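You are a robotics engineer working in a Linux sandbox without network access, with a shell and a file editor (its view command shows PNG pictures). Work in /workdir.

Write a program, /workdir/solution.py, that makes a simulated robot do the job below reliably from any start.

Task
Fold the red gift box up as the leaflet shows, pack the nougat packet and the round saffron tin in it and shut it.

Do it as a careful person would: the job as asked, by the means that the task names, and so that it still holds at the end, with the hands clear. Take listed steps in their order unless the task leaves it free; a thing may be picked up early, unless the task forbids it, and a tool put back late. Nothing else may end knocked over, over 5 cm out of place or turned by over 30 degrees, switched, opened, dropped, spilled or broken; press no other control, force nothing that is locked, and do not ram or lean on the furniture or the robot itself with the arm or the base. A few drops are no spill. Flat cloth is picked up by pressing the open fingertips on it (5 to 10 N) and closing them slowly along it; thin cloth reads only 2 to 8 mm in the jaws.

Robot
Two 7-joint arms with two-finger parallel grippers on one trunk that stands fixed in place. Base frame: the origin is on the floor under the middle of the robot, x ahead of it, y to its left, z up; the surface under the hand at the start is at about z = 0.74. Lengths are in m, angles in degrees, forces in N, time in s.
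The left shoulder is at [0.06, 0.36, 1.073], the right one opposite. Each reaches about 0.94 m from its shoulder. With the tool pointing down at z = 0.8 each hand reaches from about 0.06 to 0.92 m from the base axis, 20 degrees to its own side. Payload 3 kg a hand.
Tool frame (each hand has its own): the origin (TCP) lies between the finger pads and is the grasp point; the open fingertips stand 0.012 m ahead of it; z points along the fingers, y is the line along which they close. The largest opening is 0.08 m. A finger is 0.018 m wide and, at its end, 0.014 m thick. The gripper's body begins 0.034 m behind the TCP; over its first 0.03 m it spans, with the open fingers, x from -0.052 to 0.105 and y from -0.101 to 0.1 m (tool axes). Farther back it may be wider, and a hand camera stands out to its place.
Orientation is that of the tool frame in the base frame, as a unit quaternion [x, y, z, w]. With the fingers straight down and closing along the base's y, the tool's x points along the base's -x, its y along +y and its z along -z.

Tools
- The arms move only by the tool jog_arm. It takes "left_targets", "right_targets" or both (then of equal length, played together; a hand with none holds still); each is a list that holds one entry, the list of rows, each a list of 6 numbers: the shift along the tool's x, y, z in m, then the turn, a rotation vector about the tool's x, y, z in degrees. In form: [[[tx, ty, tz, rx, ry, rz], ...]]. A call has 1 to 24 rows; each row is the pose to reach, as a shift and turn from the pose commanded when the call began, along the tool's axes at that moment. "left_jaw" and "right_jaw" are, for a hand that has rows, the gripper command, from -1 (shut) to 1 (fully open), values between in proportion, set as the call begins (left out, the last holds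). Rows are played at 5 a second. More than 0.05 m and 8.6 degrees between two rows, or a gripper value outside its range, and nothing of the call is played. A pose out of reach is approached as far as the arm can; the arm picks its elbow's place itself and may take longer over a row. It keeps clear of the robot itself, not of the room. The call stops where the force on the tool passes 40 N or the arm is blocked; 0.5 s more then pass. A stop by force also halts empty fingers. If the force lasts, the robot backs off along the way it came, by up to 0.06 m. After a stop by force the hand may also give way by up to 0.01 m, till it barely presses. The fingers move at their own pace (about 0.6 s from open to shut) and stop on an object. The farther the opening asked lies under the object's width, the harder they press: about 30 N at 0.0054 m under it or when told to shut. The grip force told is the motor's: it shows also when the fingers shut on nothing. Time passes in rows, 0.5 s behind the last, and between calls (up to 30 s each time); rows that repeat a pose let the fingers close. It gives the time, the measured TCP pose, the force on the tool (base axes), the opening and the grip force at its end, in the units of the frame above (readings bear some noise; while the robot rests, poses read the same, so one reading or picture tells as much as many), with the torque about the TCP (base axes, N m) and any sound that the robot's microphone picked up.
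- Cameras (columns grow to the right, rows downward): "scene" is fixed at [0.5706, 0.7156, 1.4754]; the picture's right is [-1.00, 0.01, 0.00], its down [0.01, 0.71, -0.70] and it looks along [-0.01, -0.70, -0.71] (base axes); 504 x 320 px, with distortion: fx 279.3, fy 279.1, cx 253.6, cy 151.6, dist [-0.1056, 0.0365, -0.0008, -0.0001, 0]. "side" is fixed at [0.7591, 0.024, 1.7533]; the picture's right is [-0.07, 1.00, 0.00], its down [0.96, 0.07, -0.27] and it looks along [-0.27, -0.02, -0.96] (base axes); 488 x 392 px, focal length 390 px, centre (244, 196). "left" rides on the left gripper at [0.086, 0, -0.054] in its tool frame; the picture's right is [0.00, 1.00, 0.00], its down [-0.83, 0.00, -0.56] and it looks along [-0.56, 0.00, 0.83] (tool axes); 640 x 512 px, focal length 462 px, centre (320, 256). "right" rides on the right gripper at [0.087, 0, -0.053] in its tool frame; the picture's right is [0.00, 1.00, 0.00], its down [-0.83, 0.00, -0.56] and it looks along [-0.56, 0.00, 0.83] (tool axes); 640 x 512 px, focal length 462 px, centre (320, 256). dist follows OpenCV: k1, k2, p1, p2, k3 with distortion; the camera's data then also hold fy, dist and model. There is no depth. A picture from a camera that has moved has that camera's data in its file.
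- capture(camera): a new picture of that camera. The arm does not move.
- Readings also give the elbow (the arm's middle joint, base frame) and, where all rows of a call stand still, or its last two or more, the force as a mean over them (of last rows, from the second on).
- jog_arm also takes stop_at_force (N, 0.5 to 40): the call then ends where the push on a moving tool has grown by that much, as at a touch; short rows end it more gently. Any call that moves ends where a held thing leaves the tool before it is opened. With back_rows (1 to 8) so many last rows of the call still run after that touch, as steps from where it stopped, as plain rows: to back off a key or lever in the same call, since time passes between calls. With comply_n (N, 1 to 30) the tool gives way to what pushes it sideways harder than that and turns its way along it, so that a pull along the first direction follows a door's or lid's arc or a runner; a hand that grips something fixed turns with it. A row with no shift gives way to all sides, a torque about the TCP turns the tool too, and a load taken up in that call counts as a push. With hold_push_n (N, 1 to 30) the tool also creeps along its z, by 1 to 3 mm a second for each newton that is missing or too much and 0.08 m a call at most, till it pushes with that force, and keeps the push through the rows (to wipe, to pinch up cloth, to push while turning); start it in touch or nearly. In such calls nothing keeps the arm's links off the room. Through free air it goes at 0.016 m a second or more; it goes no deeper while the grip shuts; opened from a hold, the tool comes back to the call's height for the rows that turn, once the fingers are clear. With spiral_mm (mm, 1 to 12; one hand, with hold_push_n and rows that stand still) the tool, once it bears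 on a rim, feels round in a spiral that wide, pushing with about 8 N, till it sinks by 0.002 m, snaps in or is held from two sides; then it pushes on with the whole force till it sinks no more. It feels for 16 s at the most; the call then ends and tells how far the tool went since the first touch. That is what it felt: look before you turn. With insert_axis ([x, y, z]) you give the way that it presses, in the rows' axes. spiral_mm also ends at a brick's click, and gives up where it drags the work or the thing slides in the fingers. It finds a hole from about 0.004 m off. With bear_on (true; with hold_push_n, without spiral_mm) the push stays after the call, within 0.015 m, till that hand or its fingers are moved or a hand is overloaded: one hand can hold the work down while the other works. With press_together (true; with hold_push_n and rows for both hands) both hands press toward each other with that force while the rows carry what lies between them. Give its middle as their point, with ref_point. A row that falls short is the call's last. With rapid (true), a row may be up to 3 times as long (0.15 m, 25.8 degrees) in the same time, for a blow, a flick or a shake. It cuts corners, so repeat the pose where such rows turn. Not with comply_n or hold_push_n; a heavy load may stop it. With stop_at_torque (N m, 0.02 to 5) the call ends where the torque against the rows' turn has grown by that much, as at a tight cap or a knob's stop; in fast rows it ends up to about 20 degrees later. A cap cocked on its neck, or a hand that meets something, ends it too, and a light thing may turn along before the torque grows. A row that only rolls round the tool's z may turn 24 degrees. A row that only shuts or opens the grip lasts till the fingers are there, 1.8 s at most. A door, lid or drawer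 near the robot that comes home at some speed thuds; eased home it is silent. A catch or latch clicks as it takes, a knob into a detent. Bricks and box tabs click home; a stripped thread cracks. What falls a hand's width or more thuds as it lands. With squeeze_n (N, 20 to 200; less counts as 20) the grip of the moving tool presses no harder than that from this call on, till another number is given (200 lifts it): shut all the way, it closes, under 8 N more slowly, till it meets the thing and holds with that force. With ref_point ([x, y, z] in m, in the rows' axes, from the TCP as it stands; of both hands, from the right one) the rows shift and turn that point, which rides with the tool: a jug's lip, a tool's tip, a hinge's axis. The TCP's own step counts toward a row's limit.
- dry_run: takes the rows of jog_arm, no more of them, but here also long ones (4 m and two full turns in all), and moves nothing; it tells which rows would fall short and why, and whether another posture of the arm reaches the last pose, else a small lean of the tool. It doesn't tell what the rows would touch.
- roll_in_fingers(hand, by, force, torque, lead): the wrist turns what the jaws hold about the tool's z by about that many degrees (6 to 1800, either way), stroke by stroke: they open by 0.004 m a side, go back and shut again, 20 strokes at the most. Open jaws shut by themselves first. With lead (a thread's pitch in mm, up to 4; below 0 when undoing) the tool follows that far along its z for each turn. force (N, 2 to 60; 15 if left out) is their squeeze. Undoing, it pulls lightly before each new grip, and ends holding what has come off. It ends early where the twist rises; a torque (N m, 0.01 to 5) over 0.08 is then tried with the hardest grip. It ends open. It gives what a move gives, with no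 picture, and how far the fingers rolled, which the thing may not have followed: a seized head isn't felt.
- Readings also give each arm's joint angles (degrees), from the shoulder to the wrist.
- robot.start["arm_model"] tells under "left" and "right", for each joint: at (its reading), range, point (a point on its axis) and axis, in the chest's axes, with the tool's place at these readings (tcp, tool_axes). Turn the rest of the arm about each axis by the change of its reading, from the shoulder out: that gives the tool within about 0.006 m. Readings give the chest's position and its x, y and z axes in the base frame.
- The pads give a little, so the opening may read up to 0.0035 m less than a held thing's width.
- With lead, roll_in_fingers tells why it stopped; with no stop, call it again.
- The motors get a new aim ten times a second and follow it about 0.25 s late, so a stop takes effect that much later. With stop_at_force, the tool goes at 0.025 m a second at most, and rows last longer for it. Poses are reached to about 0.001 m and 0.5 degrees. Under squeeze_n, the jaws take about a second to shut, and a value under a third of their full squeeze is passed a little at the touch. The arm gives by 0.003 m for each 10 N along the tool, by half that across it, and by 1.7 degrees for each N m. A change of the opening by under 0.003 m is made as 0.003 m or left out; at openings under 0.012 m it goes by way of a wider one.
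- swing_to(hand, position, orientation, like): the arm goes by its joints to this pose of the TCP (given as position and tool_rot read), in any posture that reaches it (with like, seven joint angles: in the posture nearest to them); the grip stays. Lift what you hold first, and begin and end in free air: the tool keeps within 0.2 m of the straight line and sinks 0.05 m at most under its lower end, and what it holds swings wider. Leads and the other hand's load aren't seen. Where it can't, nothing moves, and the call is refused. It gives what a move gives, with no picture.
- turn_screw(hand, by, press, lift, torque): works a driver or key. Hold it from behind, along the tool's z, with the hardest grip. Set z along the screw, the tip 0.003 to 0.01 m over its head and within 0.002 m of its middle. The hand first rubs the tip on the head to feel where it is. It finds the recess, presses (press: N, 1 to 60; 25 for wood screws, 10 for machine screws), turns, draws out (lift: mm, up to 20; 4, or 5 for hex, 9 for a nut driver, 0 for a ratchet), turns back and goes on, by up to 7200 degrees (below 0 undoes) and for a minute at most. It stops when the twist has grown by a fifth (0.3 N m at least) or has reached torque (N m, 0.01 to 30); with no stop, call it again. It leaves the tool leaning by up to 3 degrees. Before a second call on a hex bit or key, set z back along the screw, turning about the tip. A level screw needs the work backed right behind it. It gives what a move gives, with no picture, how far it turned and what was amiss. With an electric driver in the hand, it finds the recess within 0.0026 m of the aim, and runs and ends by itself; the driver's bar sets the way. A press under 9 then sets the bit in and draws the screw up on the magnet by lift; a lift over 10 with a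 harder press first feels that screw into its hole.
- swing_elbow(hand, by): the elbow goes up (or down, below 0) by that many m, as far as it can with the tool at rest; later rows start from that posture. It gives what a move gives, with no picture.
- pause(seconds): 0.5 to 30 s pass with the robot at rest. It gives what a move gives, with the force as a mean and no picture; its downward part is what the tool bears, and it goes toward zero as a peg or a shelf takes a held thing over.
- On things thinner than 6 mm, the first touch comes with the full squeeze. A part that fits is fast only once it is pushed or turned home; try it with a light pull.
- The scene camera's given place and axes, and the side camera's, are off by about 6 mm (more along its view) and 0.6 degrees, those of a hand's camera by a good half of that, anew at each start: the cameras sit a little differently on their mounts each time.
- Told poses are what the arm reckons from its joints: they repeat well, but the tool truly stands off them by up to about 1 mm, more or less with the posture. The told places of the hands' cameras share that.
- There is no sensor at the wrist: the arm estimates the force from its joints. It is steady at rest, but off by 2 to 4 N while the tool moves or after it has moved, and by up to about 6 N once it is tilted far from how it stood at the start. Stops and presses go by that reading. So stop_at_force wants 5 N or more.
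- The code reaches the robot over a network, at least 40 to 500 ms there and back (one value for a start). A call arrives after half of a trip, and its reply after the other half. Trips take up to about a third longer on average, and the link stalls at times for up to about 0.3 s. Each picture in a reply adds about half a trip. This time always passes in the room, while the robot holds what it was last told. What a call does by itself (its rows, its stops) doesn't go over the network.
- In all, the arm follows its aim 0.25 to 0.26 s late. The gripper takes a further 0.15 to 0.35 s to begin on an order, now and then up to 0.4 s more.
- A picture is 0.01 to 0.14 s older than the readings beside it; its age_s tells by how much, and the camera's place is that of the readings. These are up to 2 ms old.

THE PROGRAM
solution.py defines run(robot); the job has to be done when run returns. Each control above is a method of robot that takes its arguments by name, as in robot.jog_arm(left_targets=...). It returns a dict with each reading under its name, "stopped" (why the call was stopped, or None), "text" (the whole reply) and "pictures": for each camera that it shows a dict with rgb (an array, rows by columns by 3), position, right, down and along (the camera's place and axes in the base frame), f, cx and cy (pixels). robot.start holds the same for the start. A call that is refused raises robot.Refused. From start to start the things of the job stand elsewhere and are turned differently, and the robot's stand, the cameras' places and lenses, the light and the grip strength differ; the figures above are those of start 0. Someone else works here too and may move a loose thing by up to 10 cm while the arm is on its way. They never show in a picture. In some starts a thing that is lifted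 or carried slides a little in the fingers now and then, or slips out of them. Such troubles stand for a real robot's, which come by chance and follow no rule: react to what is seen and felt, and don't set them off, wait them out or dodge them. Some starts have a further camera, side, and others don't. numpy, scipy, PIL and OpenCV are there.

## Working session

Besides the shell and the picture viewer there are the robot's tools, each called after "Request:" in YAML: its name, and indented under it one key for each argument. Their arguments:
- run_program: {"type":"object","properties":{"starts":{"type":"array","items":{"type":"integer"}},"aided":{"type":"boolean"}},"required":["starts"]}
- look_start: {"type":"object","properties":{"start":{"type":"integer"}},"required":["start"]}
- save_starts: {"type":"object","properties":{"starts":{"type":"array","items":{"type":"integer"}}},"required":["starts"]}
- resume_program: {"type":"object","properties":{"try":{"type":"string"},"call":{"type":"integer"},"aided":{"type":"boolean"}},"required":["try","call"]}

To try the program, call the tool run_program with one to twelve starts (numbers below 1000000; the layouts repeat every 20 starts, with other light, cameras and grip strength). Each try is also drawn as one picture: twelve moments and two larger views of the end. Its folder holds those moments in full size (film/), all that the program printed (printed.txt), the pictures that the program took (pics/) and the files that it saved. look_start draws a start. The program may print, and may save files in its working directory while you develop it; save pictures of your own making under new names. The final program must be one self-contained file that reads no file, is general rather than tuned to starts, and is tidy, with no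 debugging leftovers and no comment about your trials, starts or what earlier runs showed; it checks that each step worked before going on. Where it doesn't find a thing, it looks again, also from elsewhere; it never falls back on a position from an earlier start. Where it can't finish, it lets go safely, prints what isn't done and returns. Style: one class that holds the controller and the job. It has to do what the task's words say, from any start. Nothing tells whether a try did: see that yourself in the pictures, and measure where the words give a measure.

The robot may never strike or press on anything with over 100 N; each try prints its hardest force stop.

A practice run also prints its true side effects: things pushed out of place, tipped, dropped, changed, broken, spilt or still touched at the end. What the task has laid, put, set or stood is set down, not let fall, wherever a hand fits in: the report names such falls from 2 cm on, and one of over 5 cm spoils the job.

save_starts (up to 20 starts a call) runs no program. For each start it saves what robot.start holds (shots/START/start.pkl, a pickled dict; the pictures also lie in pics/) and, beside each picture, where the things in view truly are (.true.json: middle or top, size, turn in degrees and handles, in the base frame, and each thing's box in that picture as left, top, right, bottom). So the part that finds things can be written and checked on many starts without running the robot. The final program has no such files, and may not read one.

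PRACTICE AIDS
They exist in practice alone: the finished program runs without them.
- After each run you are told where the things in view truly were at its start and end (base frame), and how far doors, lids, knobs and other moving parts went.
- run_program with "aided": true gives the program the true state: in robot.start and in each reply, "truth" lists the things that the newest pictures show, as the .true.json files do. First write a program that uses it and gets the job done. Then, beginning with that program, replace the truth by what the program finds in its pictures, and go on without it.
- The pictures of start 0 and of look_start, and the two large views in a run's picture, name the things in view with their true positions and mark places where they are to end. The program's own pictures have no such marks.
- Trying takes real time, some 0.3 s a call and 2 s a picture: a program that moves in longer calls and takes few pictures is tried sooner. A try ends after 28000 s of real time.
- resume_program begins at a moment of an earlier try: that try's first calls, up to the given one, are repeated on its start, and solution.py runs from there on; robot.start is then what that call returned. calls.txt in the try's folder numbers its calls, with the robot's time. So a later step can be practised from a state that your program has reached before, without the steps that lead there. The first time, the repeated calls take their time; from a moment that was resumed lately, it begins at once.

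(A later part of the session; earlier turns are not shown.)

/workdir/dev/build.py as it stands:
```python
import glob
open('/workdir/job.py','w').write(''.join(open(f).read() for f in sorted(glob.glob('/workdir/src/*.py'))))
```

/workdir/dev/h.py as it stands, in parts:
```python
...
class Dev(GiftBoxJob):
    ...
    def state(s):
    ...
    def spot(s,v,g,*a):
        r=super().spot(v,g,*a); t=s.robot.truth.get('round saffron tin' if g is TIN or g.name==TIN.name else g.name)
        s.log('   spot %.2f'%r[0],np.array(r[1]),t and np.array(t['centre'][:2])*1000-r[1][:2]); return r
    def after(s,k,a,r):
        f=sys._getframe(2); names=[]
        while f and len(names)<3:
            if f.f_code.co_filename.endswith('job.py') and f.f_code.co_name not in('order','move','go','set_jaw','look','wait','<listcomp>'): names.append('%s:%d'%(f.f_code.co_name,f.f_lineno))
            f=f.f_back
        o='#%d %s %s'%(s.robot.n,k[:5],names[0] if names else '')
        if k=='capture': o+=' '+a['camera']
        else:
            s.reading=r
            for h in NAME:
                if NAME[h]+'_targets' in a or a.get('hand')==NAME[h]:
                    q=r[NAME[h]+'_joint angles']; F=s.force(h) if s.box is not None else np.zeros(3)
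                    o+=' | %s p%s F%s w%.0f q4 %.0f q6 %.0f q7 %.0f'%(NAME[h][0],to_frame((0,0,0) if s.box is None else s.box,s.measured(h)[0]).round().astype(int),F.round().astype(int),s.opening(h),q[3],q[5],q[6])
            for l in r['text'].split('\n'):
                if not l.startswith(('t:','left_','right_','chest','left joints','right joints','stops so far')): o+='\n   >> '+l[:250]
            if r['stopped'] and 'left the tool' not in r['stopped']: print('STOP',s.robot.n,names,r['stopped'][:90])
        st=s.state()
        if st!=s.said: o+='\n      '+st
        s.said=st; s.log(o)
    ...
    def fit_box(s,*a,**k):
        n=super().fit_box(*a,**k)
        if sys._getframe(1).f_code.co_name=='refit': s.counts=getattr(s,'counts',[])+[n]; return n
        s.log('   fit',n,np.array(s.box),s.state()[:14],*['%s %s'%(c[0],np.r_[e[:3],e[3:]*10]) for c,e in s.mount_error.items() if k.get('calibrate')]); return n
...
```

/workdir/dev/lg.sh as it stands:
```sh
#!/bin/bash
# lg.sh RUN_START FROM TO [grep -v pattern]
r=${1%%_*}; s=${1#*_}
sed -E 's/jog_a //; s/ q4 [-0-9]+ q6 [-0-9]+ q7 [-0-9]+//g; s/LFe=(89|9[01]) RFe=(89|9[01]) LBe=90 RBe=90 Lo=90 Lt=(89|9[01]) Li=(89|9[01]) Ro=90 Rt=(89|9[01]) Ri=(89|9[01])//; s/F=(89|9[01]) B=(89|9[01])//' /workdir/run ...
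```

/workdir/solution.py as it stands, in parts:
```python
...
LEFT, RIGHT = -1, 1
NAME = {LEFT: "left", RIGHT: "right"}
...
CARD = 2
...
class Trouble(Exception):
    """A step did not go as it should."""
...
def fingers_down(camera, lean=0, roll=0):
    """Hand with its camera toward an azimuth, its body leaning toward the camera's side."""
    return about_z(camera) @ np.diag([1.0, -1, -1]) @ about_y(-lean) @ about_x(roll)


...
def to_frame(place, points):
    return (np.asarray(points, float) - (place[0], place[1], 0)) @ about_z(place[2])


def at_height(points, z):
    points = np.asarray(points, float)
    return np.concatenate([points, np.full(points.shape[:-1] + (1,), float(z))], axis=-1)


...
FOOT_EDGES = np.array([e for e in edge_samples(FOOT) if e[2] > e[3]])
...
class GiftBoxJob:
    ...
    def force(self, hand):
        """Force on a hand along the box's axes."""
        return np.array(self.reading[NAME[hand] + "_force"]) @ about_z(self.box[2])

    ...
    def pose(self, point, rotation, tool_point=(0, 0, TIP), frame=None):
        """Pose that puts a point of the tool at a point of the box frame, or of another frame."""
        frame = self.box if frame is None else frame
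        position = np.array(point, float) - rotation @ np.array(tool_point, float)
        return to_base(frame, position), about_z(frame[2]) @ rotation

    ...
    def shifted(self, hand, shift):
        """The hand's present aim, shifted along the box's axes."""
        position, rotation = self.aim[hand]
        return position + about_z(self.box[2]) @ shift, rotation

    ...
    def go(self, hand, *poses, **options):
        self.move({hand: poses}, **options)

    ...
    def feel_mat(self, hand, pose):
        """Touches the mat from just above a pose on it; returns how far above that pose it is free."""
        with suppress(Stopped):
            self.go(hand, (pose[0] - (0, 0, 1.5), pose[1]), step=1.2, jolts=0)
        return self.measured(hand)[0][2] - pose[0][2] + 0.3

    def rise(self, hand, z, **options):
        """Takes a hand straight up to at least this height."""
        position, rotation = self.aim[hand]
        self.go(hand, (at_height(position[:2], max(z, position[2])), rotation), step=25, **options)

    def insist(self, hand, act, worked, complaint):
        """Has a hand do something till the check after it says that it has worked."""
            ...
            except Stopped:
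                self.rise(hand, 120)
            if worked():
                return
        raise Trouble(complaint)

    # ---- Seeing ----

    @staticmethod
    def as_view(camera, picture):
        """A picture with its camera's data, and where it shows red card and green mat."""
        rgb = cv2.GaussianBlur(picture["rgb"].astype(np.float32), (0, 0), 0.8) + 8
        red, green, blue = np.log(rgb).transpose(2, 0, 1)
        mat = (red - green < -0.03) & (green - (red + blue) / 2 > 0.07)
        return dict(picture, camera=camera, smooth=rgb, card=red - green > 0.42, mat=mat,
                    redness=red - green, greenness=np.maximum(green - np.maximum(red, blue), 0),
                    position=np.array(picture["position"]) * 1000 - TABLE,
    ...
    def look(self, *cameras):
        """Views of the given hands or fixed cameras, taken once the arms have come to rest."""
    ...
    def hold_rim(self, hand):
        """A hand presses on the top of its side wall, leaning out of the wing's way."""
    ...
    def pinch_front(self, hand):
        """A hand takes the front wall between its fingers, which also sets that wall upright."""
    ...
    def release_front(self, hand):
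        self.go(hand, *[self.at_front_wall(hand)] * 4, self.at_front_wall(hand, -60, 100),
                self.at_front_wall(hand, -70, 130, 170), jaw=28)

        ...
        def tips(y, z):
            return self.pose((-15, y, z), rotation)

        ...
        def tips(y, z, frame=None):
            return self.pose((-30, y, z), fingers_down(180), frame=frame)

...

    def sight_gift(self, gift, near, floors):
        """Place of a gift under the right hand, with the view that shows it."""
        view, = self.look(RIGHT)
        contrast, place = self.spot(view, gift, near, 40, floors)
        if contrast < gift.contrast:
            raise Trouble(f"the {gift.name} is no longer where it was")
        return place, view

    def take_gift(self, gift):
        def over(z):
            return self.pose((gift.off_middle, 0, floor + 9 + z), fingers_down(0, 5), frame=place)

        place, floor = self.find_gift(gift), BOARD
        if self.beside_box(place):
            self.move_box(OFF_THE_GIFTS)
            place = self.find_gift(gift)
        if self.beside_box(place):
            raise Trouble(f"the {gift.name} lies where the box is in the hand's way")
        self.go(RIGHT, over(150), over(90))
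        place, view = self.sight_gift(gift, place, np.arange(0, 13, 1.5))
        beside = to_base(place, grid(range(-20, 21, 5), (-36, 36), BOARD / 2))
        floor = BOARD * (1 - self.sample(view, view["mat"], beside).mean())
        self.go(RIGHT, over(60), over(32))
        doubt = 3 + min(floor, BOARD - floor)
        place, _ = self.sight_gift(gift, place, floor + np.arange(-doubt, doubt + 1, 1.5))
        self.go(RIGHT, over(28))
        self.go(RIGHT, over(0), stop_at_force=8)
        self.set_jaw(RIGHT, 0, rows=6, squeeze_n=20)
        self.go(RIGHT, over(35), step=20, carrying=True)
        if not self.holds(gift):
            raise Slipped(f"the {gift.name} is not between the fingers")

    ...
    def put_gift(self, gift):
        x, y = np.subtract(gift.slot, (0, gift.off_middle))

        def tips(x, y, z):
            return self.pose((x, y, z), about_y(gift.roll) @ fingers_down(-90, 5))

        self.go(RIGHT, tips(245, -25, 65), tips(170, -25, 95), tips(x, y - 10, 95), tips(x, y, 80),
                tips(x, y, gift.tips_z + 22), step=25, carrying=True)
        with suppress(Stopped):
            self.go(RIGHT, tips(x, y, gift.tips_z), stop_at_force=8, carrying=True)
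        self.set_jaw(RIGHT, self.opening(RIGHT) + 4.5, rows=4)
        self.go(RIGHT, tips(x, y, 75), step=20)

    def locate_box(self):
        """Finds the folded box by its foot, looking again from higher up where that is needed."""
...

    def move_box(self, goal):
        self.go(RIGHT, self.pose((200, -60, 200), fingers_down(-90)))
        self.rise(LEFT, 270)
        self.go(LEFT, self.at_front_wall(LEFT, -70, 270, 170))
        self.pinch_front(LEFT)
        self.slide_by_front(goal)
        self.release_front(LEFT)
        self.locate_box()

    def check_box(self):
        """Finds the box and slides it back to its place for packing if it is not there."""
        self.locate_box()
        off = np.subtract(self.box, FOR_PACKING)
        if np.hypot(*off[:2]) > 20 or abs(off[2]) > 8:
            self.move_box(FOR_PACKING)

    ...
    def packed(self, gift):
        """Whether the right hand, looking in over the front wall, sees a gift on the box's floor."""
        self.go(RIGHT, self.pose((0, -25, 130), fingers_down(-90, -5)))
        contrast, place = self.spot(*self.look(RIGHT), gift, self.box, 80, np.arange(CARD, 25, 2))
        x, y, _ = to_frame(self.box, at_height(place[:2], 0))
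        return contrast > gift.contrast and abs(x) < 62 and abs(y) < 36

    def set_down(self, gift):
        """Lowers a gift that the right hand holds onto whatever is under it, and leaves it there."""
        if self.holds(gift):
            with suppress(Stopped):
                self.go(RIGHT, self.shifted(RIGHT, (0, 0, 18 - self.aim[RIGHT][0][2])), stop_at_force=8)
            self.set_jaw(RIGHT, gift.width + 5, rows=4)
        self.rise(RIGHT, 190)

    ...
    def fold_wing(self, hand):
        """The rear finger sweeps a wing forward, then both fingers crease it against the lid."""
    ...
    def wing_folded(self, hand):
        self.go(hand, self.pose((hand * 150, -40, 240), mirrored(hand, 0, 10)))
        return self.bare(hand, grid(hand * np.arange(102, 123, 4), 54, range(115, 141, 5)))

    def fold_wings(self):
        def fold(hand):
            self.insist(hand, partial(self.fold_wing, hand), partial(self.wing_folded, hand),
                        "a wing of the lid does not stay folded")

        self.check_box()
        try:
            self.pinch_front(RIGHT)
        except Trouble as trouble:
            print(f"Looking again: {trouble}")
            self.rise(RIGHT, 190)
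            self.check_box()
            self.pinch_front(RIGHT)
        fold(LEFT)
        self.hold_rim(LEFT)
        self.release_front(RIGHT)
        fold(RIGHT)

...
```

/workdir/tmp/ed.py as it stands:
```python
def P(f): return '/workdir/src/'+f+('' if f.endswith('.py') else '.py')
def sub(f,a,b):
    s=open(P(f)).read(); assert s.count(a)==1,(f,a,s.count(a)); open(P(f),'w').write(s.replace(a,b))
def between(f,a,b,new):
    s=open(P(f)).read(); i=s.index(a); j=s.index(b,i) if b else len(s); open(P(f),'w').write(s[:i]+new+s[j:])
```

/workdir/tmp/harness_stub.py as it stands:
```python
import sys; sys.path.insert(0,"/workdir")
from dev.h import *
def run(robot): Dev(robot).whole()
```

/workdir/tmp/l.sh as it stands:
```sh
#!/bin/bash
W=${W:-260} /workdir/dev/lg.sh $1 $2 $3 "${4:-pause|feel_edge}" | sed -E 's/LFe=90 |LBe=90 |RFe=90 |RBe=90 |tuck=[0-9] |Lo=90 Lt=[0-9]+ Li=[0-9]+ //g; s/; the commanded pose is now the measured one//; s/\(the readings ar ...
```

```bash
cd /workdir; cat > tmp/e1.py <<'E'
from ed import *
between('h_pack','    def sight_gift(','    def take_gift(','''    def sight_gift(self, gift, near, floors):
        """Place of a gift under the right hand, with the view that shows it.

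        Glare may dim the print; a dim one counts if it is where the gift was last seen.
        """
        view, = self.look(RIGHT)
        contrast, place = self.spot(view, gift, near, 40, floors)
        if contrast < gift.contrast and np.hypot(*np.subtract(place, near)[:2]) > 6:
            raise Trouble(f"the {gift.name} is no longer where it was")
        return place, view

''')
between('h_pack','''        self.go(RIGHT, tips(245, -25, 65)''','''        with suppress(Stopped):
            self.go(RIGHT, tips(x, y, gift.tips_z)''','''        way = [self.aim[RIGHT], tips(245, -25, 65), tips(170, -25, 95), tips(x, y - 10, 95)]
        self.go(RIGHT, *way[1:], step=25, carrying=True)
        if not self.box_in_place():
            self.go(RIGHT, *way[-2::-1], step=25, carrying=True)
            raise Trouble("the box is no longer where it was")
        self.go(RIGHT, tips(x, y, 80), tips(x, y, gift.tips_z + 22), step=25, carrying=True)
''')
sub('h_pack','''    def move_box(self, goal):
''','''    def box_in_place(self):
        """Whether the left hand, waiting beside the box, still sees its foot where it was."""
        known = self.box
        agreeing = self.fit_box(self.look(LEFT), FOOT_EDGES * (-1, 1, -1, 1), 0.5)
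        seen, self.box = self.box, known
        return agreeing > 20 and np.abs(np.subtract(seen, known)).max() < 8

    def move_box(self, goal):
''')
between('h_pack','''        self.go(RIGHT, self.pose((0, -25, 130), fingers_down(-90, -5)))''','''    def set_down(''','''        for viewpoint in ((0, -25, 130), (40, -25, 150)):
            self.go(RIGHT, self.pose(viewpoint, fingers_down(-90, -5)))
            contrast, place = self.spot(*self.look(RIGHT), gift, self.box, 80, np.arange(CARD, 25, 2))
            x, y, _ = to_frame(self.box, at_height(place[:2], 0))
            if contrast > gift.contrast and abs(x) < 62 and abs(y) < 36:
                return True
        return False

''')
between('i_lid','    def fold_wings(self):','    @staticmethod','''    def keep_rim(self):
        """Finds the box, and takes a new hold on its rim if it has got away from the left hand."""
        known = self.box
        self.locate_box()
        if np.abs(np.subtract(self.box, known)).max() > 5 or self.force(LEFT)[2] < 10:
            self.go(LEFT, self.shifted(LEFT, (0, 0, 11)), self.shifted(LEFT, (-110, 0, 90)), step=12)
            self.locate_box()
            self.hold_rim(LEFT)

    def fold_wings(self):
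        def fold_right_wing():
            self.keep_rim()
            self.fold_wing(RIGHT)

        def right_wing_folded():
            self.keep_rim()
            return self.wing_folded(RIGHT)

        self.check_box()
        try:
            self.pinch_front(RIGHT)
        except Trouble as trouble:
            print(f"Looking again: {trouble}")
            self.rise(RIGHT, 190)
            self.check_box()
            self.pinch_front(RIGHT)
        self.insist(LEFT, partial(self.fold_wing, LEFT), partial(self.wing_folded, LEFT),
                    "the left wing of the lid does not stay folded")
        self.hold_rim(LEFT)
        self.release_front(RIGHT)
        self.insist(RIGHT, fold_right_wing, right_wing_folded,
                    "the right wing of the lid does not stay folded")

''')
E
cd tmp; python e1.py; cd ..; python dev/build.py
python - <<'E'
s=open('/workdir/dev/h.py').read()
s=s.replace("        st=s.state()\n        if st!=s.said","        if k=='jog_arm' and s.box is not None and getattr(s,'idle_forces',1):\n            for h in NAME:\n                if NAME[h]+'_targets' not in a and np.abs(s.force(h)).max()>7: o+=' (idle %s F%s)'%(NAME[h][0],s.force(h).round().astype(int))\n        st=s.state()\n        if st!=s.said")
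open('/workdir/dev/h.py','w').write(s)
E
cp tmp/harness_stub.py solution.py
```

```text
(no output)
```

Request:
run_program:
  starts: [322,331]
  aided: true

```text
start 322: the program ran to its end; ended at 890 s after 508 calls; force stops 3, the hardest at 40 N; side effects: none; picture: runs/123_start322/film.png
truly, at the start (base frame, m): red gift box middle [0.48, 0.201, 0.741], turned 26.0 degrees; nougat packet middle [0.524, -0.049, 0.759], turned -94.0 degrees; red gift box inside top [0.478, 0.204, 0.742], turned 26.0 degrees; round saffron tin middle [0.427, -0.049, 0.758], turned -82.0 degrees; gift board middle [0.479, -0.049, 0.744], turned -90.0 degrees; red gift box left front ear middle [0.419, 0.077, 0.741], turned to -0.0 degrees (shut 90.0, open 0.0); red gift box front wall middle [0.517, 0.123, 0.741], turned to 0.0 degrees (shut 90.0, open 0.0); red gift box right lid wing middle [0.495, 0.401, 0.741], turned to 0.0 degrees (shut 90.0, open 0.0); red gift box lid middle [0.405, 0.357, 0.741], turned to 0.0 degrees (shut 90.0, open 0.0); red gift box back wall middle [0.442, 0.279, 0.741], turned to -0.0 degrees (shut 90.0, open 0.0); red gift box right back ear middle [0.54, 0.325, 0.741], turned to 0.0 degrees (shut 90.0, open 0.0); red gift box tuck flap middle [0.369, 0.431, 0.741], turned to -0.0 degrees (shut 90.0, open 0.0); red gift box right front ear middle [0.614, 0.171, 0.741], turned to -0.0 degrees (shut 90.0, open 0.0); red gift box left lid wing middle [0.314, 0.314, 0.741], turned to 0.0 degrees (shut 90.0, open 0.0); red gift box left outer wall middle [0.374, 0.15, 0.741], turned to -0.0 degrees (shut 90.0, open 0.0); red gift box right outer wall middle [0.585, 0.251, 0.741], turned to -0.0 degrees (shut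 90.0, open 0.0)
truly, at the end (base frame, m): red gift box middle [0.48, 0.217, 0.741], turned -94.0 degrees; nougat packet middle [0.491, 0.244, 0.752], turned 178.0 degrees; red gift box inside top [0.484, 0.217, 0.742], turned -94.0 degrees; round saffron tin middle [0.477, 0.189, 0.751], turned -86.0 degrees; red gift box left wall top middle [0.485, 0.301, 0.803], turned to 89.2 degrees (shut 90.0, open 0.0); red gift box right wall top middle [0.474, 0.134, 0.803], turned to 89.4 degrees (shut 90.0, open 0.0); red gift box left lid wing middle [0.485, 0.294, 0.778], turned to 90.4 degrees (shut 90.0, open 0.0); red gift box left outer wall middle [0.485, 0.303, 0.772], turned to 89.6 degrees (shut 90.0, open 0.0); red gift box left inner wall middle [0.485, 0.298, 0.773], turned to 90.1 degrees (shut 90.0, open 0.0); red gift box left front ear middle [0.454, 0.303, 0.771], turned to 89.5 degrees (shut 90.0, open 0.0); red gift box lid middle [0.48, 0.217, 0.801], turned to 91.5 degrees (shut 90.0, open 0.0); red gift box right front ear middle [0.443, 0.136, 0.771], turned to 89.5 degrees (shut 90.0, open 0.0); red gift box left back ear middle [0.516, 0.299, 0.77], turned to 89.5 degrees (shut 90.0, open 0.0); red gift box right lid wing middle [0.475, 0.142, 0.778], turned to 94.4 degrees (shut 90.0, open 0.0); red gift box right outer wall middle [0.474, 0.131, 0.772], turned to 89.6 degrees (shut 90.0, open 0.0); red gift box right inner wall middle [0.475, 0.136, 0.773], turned to 89.9 degrees (shut 90.0, open 0.0)
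truly, parts that move: red gift box left front ear turns from 90 (shut) to 0 (open) degrees: -0 at the start, -22.8 to 167 on the way, 89.5 at the end; red gift box front wall turns from 90 (shut) to 0 (open) degrees: 0 at the start, 0 to 147.4 on the way, 89.4 at the end; red gift box right lid wing turns from 90 (shut) to 0 (open) degrees: 0 at the start, 0 to 163.6 on the way, 94.4 at the end; red gift box lid turns from 90 (shut) to 0 (open) degrees: 0 at the start, -19.2 to 91.5 on the way, 91.5 at the end; red gift box back wall turns from 90 (shut) to 0 (open) degrees: -0 at the start, -0 to 150.7 on the way, 90.7 at the end; red gift box right back ear turns from 90 (shut) to 0 (open) degrees: 0 at the start, -24.7 to 156.7 on the way, 89.5 at the end; red gift box tuck flap turns from 90 (shut) to 0 (open) degrees: -0 at the start, -35 to 123.4 on the way, 88.1 at the end; red gift box right front ear turns from 90 (shut) to 0 (open) degrees: -0 at the start, -22.8 to 162.6 on the way, 89.5 at the end
STOP 69 ['feel_mat:316', 'drag_blank:606', 'fetch_blank:632'] stopped in row 7 (left hand): the force on the tool passed its limit at 40 N (the readings
STOP 72 ['drag_blank:609', 'fetch_blank:632', 'begin_box:1330'] stopped in row 6 (left hand): the force on the tool passed its limit at 40 N (the readings
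STOP 120 ['lift_edge:759', 'fold_front_wall:780', 'begin_box:1334'] stopped in row 2 (left hand): the force on the tool passed its limit at 40 N (the readings
== 508 t890 end [+1 -1 -0] F=89 B=91 lid=92 tuck=88 LFe=90 RFe=90 LBe=90 RBe=90 Lo=90 Lt=89 Li=90 Ro=90 Rt=89 Ri=90 Lw=90 Rw=94 nou[-26   8  12] rou[29 -2 11]

start 331: the program ran to its end; ended at 1026 s after 541 calls; force stops 0; side effects: none; picture: runs/123_start331/film.png
truly, at the start (base frame, m): red gift box middle [0.454, 0.089, 0.741], turned -99.0 degrees; nougat packet middle [0.375, -0.197, 0.759], turned 15.0 degrees; red gift box inside top [0.458, 0.089, 0.742], turned -99.0 degrees; round saffron tin middle [0.407, -0.289, 0.758], turned 27.0 degrees; red gift box left back ear middle [0.555, 0.183, 0.741], turned to 0.0 degrees (shut 90.0, open 0.0); red gift box left outer wall middle [0.472, 0.205, 0.741], turned to -0.0 degrees (shut 90.0, open 0.0); red gift box left wall top middle [0.477, 0.238, 0.741], turned to 0.0 degrees (shut 90.0, open 0.0); red gift box left lid wing middle [0.642, 0.162, 0.741], turned to 0.0 degrees (shut 90.0, open 0.0); red gift box left inner wall middle [0.482, 0.27, 0.741], turned to 0.0 degrees (shut 90.0, open 0.0); red gift box back wall middle [0.54, 0.076, 0.741], turned to -0.0 degrees (shut 90.0, open 0.0); red gift box lid middle [0.625, 0.063, 0.741], turned to 0.0 degrees (shut 90.0, open 0.0); red gift box left front ear middle [0.387, 0.209, 0.741], turned to -0.0 degrees (shut 90.0, open 0.0); red gift box front wall middle [0.369, 0.103, 0.741], turned to 0.0 degrees (shut 90.0, open 0.0); red gift box tuck flap middle [0.707, 0.05, 0.741], turned to -0.0 degrees (shut 90.0, open 0.0); red gift box right back ear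 middle [0.522, -0.031, 0.741], turned to 0.0 degrees (shut 90.0, open 0.0); red gift box right lid wing middle [0.611, -0.037, 0.741], turned to 0.0 degrees (shut 90.0, open 0.0)
truly, at the end (base frame, m): red gift box middle [0.487, 0.212, 0.741], turned -91.0 degrees; nougat packet middle [0.492, 0.242, 0.752], turned 0.0 degrees; red gift box inside top [0.491, 0.212, 0.742], turned -91.0 degrees; round saffron tin middle [0.485, 0.184, 0.751], turned 26.0 degrees; red gift box left wall top middle [0.489, 0.296, 0.803], turned to 89.1 degrees (shut 90.0, open 0.0); red gift box right wall top middle [0.485, 0.128, 0.803], turned to 89.3 degrees (shut 90.0, open 0.0); red gift box left lid wing middle [0.489, 0.288, 0.778], turned to 93.0 degrees (shut 90.0, open 0.0); red gift box left front ear middle [0.457, 0.296, 0.771], turned to 89.6 degrees (shut 90.0, open 0.0); red gift box left outer wall middle [0.489, 0.298, 0.772], turned to 89.6 degrees (shut 90.0, open 0.0); red gift box left inner wall middle [0.489, 0.293, 0.773], turned to 90.2 degrees (shut 90.0, open 0.0); red gift box lid middle [0.487, 0.212, 0.801], turned to 91.4 degrees (shut 90.0, open 0.0); red gift box right front ear middle [0.453, 0.129, 0.771], turned to 89.5 degrees (shut 90.0, open 0.0); red gift box right lid wing middle [0.485, 0.136, 0.778], turned to 94.1 degrees (shut 90.0, open 0.0); red gift box left back ear middle [0.52, 0.295, 0.77], turned to 89.5 degrees (shut 90.0, open 0.0); red gift box right outer wall middle [0.485, 0.126, 0.772], turned to 89.6 degrees (shut 90.0, open 0.0); red gift box right inner wall middle [0.485, 0.131, 0.773], turned to 90.0 degrees (shut 90.0, open 0.0)
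truly, parts that move: red gift box left back ear turns from 90 (shut) to 0 (open) degrees: 0 at the start, -22.4 to 155.6 on the way, 89.5 at the end; red gift box left outer wall turns from 90 (shut) to 0 (open) degrees: -0 at the start, -0.6 to 90.5 on the way, 89.6 at the end; red gift box left wall top turns from 90 (shut) to 0 (open) degrees: 0 at the start, -0.4 to 89.4 on the way, 89.1 at the end; red gift box left lid wing turns from 90 (shut) to 0 (open) degrees: 0 at the start, 0 to 161.5 on the way, 93 at the end; red gift box left inner wall turns from 90 (shut) to 0 (open) degrees: 0 at the start, 0 to 141.1 on the way, 90.2 at the end; red gift box back wall turns from 90 (shut) to 0 (open) degrees: -0 at the start, -0 to 150 on the way, 90.7 at the end; red gift box lid turns from 90 (shut) to 0 (open) degrees: 0 at the start, -18.2 to 91.5 on the way, 91.4 at the end; red gift box left front ear turns from 90 (shut) to 0 (open) degrees: -0 at the start, -22.5 to 167.3 on the way, 89.6 at the end
STOP 363 ['take_gift:1049', 'pack:1151'] stopped in row 1 (right hand): the force on the tool changed by as much as was asked; the 
Looking again: stopped in row 1 (right hand): the force on the tool changed by as much as was asked; the commanded pose now lies on the row's line, as far along as the tool got
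STOP 394 ['set_down:1128', 'make_room:1141', 'pack:1150'] stopped in row 2 (right hand): the force on the tool changed by as much as was asked; the 
== 541 t1026 end [+1 -1 +0] F=89 B=91 lid=91 tuck=88 LFe=90 RFe=90 LBe=90 RBe=90 Lo=90 Lt=89 Li=90 Ro=90 Rt=89 Ri=90 Lw=93 Rw=94 nou[-29   4  12] rou[29 -2 11]
```

```bash
cd /workdir; cp tmp/job_122.py solution.py; cat > tmp/s.sh <<'E'
#!/bin/bash
W=${W:-400} /workdir/tmp/l.sh $1 $2 $3 "${4:-pause}" | sed -E 's/(LFe|RFe|LBe|RBe|Lo|Lt|Li|Ro|Rt|Ri)=(8|9)[0-9] //g' | cut -c1-${C:-170}
E
chmod +x tmp/s.sh; tmp/s.sh 123_331 352 400; echo; tmp/s.sh 123_331 400 510 | grep -E "box_in|spot|locate_box|hold_rim|press|idle|fit" | sed 's/nou.*//'
```

```text
#352 find_gift:1011 right spot 0.16 [407.6 -291.2 180. ] [-0.6 2.2]
#353 find_gift:1010 r p[402 -27 330] F[-1 -1 -1] w68
#355 find_gift:1011 right spot 0.25 [375.4 -198.1 195. ] [-0.4 1.1]
#356 take_gift:1041 r p[411 -132 119] F[-2 -1 1] w68
#358 sight_gift:1025 right spot 0.28 [376.4 -197.8 195. ] [-1.4 0.8]
#359 take_gift:1045 r p[411 -131 62] F[-1 -1 2] w68 [+1 -1 -1] nou[436 -112 19] rou[500 -91 18]
#361 sight_gift:1025 right spot 0.19 [386.5 -226.9 195. ] [-1.5 0.9]
#362 take_gift:1048 r p[441 -121 57] F[0 -1 2] w68
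#363 take_gift:1049 r p[440 -121 40] F[1 -1 4] w68 >> stopped in row 1 (right hand): the force on the tool changed by as much as was asked; the commanded pose now lies on
#364 rise:322 r p[440 -121 190] F[0 -1 1] w68
#365 locate_box:1079 r p[105 -86 147] F[1 -2 2] w68
#367 locate_box:1080 right match 0.71 fit 66 [491.6 211.9 -89.2] [+1 -1 -1] F=9
#368 packed:1117 r p[0 -25 143] F[0 -1 0] w68 [+1 -1 -1] nou[436 -113 19] rou[500 -92 18]
#370 packed:1118 right spot -0.00 [447. 227.5 90. ] [-62. -453.5]
#371 packed:1117 r p[40 -24 162] F[0 0 0] w68
#373 packed:1118 right spot 0.00 [447.7 181.3 90. ] [-62.7 -407.3]
#374 find_gift:1010 r p[401 -28 330] F[0 0 0] w68
#376 find_gift:1011 right spot 0.21 [385.9 -226.8 195. ] [-0.9 0.8]
#377 find_gift:1010 r p[402 -28 330] F[1 0 -1] w68
#379 find_gift:1011 right spot 0.16 [406.9 -291.2 180. ] [-0.9 2.2]
#380 find_gift:1010 r p[402 -28 330] F[0 0 -1] w68
#382 find_gift:1011 right spot 0.14 [406.9 -291.2 105. ] [-0.9 2.2]
#383 take_gift:1041 r p[501 -92 120] F[0 -2 2] w68
#385 sight_gift:1025 right spot 0.47 [406.5 -289.5 105. ] [-0.5 0.5]
#386 take_gift:1045 r p[499 -92 62] F[0 -1 1] w68
#388 sight_gift:1025 right spot 0.39 [406.1 -289.2 105. ] [-0.1 0.2]
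#389 take_gift:1048 r p[499 -92 57] F[0 0 1] w68
#390 take_gift:1049 r p[499 -92 30] F[-2 0 2] w68
#391 take_gift:1050 r p[499 -93 30] F[-1 0 2] w50
#392 take_gift:1051 r p[499 -92 65] F[0 -1 1] w50 [+1 -1 -1] nou[436 -113 19] rou[500 -91 54]
#393 make_room:1140 r p[526 -86 65] F[-2 0 1] w50 [+1 -1 -1] nou[436 -113 19] rou[527 -85 53]
#394 set_down:1128 r p[526 -85 29] F[1 -2 1] w50 >> stopped in row 2 (right hand): the force on the tool changed by as much as was asked; the commanded pose now lies on t
#395 set_down:1129 r p[526 -85 29] F[0 -2 0] w56
#396 rise:322 r p[526 -84 190] F[0 0 1] w56
#397 find_gift:1010 r p[402 -27 330] F[0 0 -1] w68
#399 find_gift:1011 right spot 0.20 [384.5 -227.5 195. ] [0.5 1.5]
#400 take_gift:1041 r p[440 -124 120] F[1 -1 2] w68

#402 sight_gift:1025 right spot 0.28 [386.2 -225.8 195. ] [-1.2 -0.2]
#405 sight_gift:1025 right spot 0.26 [386.5 -226.2 195. ] [-1.5 0.2]
#412 box_in_place:1089 left fit 67 [491.3 209.9 -89.3] [-1 -0 -1] F=9
#417 locate_box:1079 r p[105 -85 148] F[-2 -1 2] w53
#419 locate_box:1080 right match 0.72 fit 66 [491. 215.1 -89.7] [+1 -1 -0] F=9
#422 packed:1118 right spot 0.23 [495.4 244. 180. ] [-0.4 -0. ]
#423 locate_box:1079 r p[105 -85 149] F[-1 0 0] w53
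#425 locate_box:1080 right match 0.77 fit 67 [491. 215.1 -89.7] [+1 -1 -0] F=9
#428 find_gift:1011 right spot 0.22 [415.3 -317.8 180. ] [-1.3 1.8]
#431 sight_gift:1025 right spot 0.46 [414.9 -316.1 180. ] [-0.9 0.1]
#434 sight_gift:1025 right spot 0.39 [415.2 -316.5 180. ] [-1.2 0.5]
#441 box_in_place:1089 left fit 67 [490.5 213. -89.7] [-1 -0 -0] F=9
#446 locate_box:1079 r p[105 -85 148] F[0 1 0] w54
#448 locate_box:1080 right match 0.77 fit 67 [490.9 214.9 -89.7] [+1 -1 -0] F=9
#451 packed:1118 right spot 0.58 [489.7 185.7 180. ] [-1.7 0.3]
#452 locate_box:1079 r p[105 -85 148] F[-1 0 0] w54
#454 locate_box:1080 right match 0.77 fit 67 [491.2 215.1 -89.7] [+1 -1 -0] F=9
#473 hold_rim:673 l p[-150 -31 138] F[0 -1 1] w30 [+0 -1 -0] Lw=93 
#474 hold_rim:675 l p[-87 -31 89] F[1 0 1] w30 [+0 -1 -0] Lw=93 
#475 press:306 l p[-88 -31 78] F[1 -2 12] w30
#476 press:306 l p[-89 -30 78] F[1 -1 20] w30
#477 release_front:703 r p[169 -70 131] F[-1 0 -1] w28 (idle l F[1 -2 20])
#478 locate_box:1079 r p[105 -84 148] F[0 0 0] w28 (idle l F[1 -1 19])
#480 locate_box:1080 right match 0.78 fit 67 [490.9 215.5 -89.3] [+0 -1 -1] F=9
#481 fold_wing:1173 r p[240 -19 158] F[-3 1 -2] w48 (idle l F[-1 -1 20]) [+0 -1 -1] Lw=93 
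#483 fold_wing:1175 r p[129 109 122] F[-2 0 0] w48 (idle l F[-1 -1 20])
#484 fold_wing:1176 r p[70 55 121] F[-2 0 -2] w48 (idle l F[-2 -1 20]) [+0 -1 -1] lid=-4 Lw=93 Rw=131 
#485 fold_wing:1179 r p[69 41 122] F[0 2 -1] w23 (idle l F[-1 -2 20]) [+0 -1 -1] Lw=93 Rw=140 
#486 fold_wing:1179 r p[69 46 122] F[-2 1 -2] w21 (idle l F[-1 -2 20]) [+0 -1 -1] Lw=93 Rw=143 
#487 fold_wing:1179 r p[69 51 122] F[-3 1 -1] w10 (idle l F[-1 -2 20]) [+0 -1 -1] Lw=93 Rw=163 
#489 fold_wing:1181 r p[115 46 132] F[-4 1 -3] w40 (idle l F[-1 -2 20]) [+0 -1 -1] Lw=93 Rw=94 
#490 fold_wing:1182 r p[179 21 178] F[-2 1 -3] w40 (idle l F[0 -2 20]) [+0 -1 -1] Lw=93 Rw=94 
#491 locate_box:1079 r p[105 -85 149] F[0 0 1] w40 (idle l F[0 -3 21])
#493 locate_box:1080 right match 0.73 fit 67 [491.1 215.9 -89.4] [+1 -1 -1] F=9
#494 wing_folded:1185 r p[152 -40 253] F[-1 0 1] w40 (idle l F[0 -3 19]) [+1 -1 -1] Lw=93 Rw=94 
#497 fold_tuck:1237 r p[10 57 209] F[-1 -1 1] w61 (idle l F[-1 0 20])
#498 fold_tuck:1239 r p[10 57 210] F[-1 -1 0] w20 (idle l F[-1 0 20])
#499 fold_tuck:1240 r p[10 57 210] F[-2 -1 0] w2 (idle l F[-1 0 20])
#500 fold_tuck:1243 r p[10 60 201] F[-2 -1 3] w2 (idle l F[-1 0 20]) [+1 -1 -1] F=90 B=87 lid=-9 tuck=49 Lw=93 Rw=94 
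#501 fold_tuck:1244 r p[9 60 206] F[-1 -1 1] w80 (idle l F[-1 -1 21]) [+2 -1 -1] tuck=10 Lw=93 Rw=94 
#502 fold_tuck:1245 r p[10 90 131] F[0 -1 2] w80 (idle l F[-1 0 21]) [+2 -1 -1] F=90 B=86 lid=-18 tuck=124 Lw=93 Rw=94 
#504 fold_tuck:1248 r p[10 61 222] F[-1 -1 0] w80 (idle l F[-1 0 21]) [+2 -1 -1] lid=-6 tuck=61 Lw=93 Rw=94 
#505 tuck_folded:1252 r p[10 71 249] F[-1 0 2] w58 (idle l F[-1 0 20])
#508 close_lid:1272 r p[13 80 241] F[-1 1 0] w58 (idle l F[-1 0 20])
#509 close_lid:1273 r p[13 80 180] F[-2 0 0] w58 (idle l F[-1 0 20]) [+2 -1 -1] lid=-8 tuck=100 Lw=93 Rw=94 
#510 close_lid:1274 r p[12 65 179] F[-3 0 2] w30 (idle l F[-1 0 20]) [+2 -1 -1] lid=-8 tuck=107 Lw=93 Rw=94 
```

```bash
cd /workdir; ls; wc -l job.py solution.py; awk '{ if (length($0)>110) print FILENAME": "FNR }' job.py; diff solution.py job.py
```

```text
__pycache__
dev
job.py
pics
runs
shots
solution.py
src
src_092
src_096
src_097
src_098
src_098b
src_100
src_101
src_105
src_108
src_115
src_117
src_122
start0
tmp
  1387 job.py
  1355 solution.py
  2742 total
1021c1021,1024
<         """Place of a gift under the right hand, with the view that shows it."""
---
>         """Place of a gift under the right hand, with the view that shows it.
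> 
>         Glare may dim the print; a dim one counts if it is where the gift was last seen.
>         """
1024c1027
<         if contrast < gift.contrast:
---
>         if contrast < gift.contrast and np.hypot(*np.subtract(place, near)[:2]) > 6:
1061,1062c1064,1069
<         self.go(RIGHT, tips(245, -25, 65), tips(170, -25, 95), tips(x, y - 10, 95), tips(x, y, 80),
<                 tips(x, y, gift.tips_z + 22), step=25, carrying=True)
---
>         way = [self.aim[RIGHT], tips(245, -25, 65), tips(170, -25, 95), tips(x, y - 10, 95)]
>         self.go(RIGHT, *way[1:], step=25, carrying=True)
>         if not self.box_in_place():
>             self.go(RIGHT, *way[-2::-1], step=25, carrying=True)
>             raise Trouble("the box is no longer where it was")
>         self.go(RIGHT, tips(x, y, 80), tips(x, y, gift.tips_z + 22), step=25, carrying=True)
1078a1086,1092
>     def box_in_place(self):
>         """Whether the left hand, waiting beside the box, still sees its foot where it was."""
>         known = self.box
>         agreeing = self.fit_box(self.look(LEFT), FOOT_EDGES * (-1, 1, -1, 1), 0.5)
>         seen, self.box = self.box, known
>         return agreeing > 20 and np.abs(np.subtract(seen, known)).max() < 8
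> 
1102,1105c1116,1122
<         self.go(RIGHT, self.pose((0, -25, 130), fingers_down(-90, -5)))
<         contrast, place = self.spot(*self.look(RIGHT), gift, self.box, 80, np.arange(CARD, 25, 2))
<         x, y, _ = to_frame(self.box, at_height(place[:2], 0))
<         return contrast > gift.contrast and abs(x) < 62 and abs(y) < 36
---
>         for viewpoint in ((0, -25, 130), (40, -25, 150)):
>             self.go(RIGHT, self.pose(viewpoint, fingers_down(-90, -5)))
>             contrast, place = self.spot(*self.look(RIGHT), gift, self.box, 80, np.arange(CARD, 25, 2))
>             x, y, _ = to_frame(self.box, at_height(place[:2], 0))
>             if contrast > gift.contrast and abs(x) < 62 and abs(y) < 36:
>                 return True
>         return False
1170a1188,1196
>     def keep_rim(self):
>         """Finds the box, and takes a new hold on its rim if it has got away from the left hand."""
>         known = self.box
>         self.locate_box()
>         if np.abs(np.subtract(self.box, known)).max() > 5 or self.force(LEFT)[2] < 10:
>             self.go(LEFT, self.shifted(LEFT, (0, 0, 11)), self.shifted(LEFT, (-110, 0, 90)), step=12)
>             self.locate_box()
>             self.hold_rim(LEFT)
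> 
1172,1174c1198,1204
<         def fold(hand):
<             self.insist(hand, partial(self.fold_wing, hand), partial(self.wing_folded, hand),
<                         "a wing of the lid does not stay folded")
---
>         def fold_right_wing():
>             self.keep_rim()
>             self.fold_wing(RIGHT)
> 
>         def right_wing_folded():
>             self.keep_rim()
>             return self.wing_folded(RIGHT)
1184c1214,1215
<         fold(LEFT)
---
>         self.insist(LEFT, partial(self.fold_wing, LEFT), partial(self.wing_folded, LEFT),
>                     "the left wing of the lid does not stay folded")
1187c1218,1219
<         fold(RIGHT)
---
>         self.insist(RIGHT, fold_right_wing, right_wing_folded,
>                     "the right wing of the lid does not stay folded")
```

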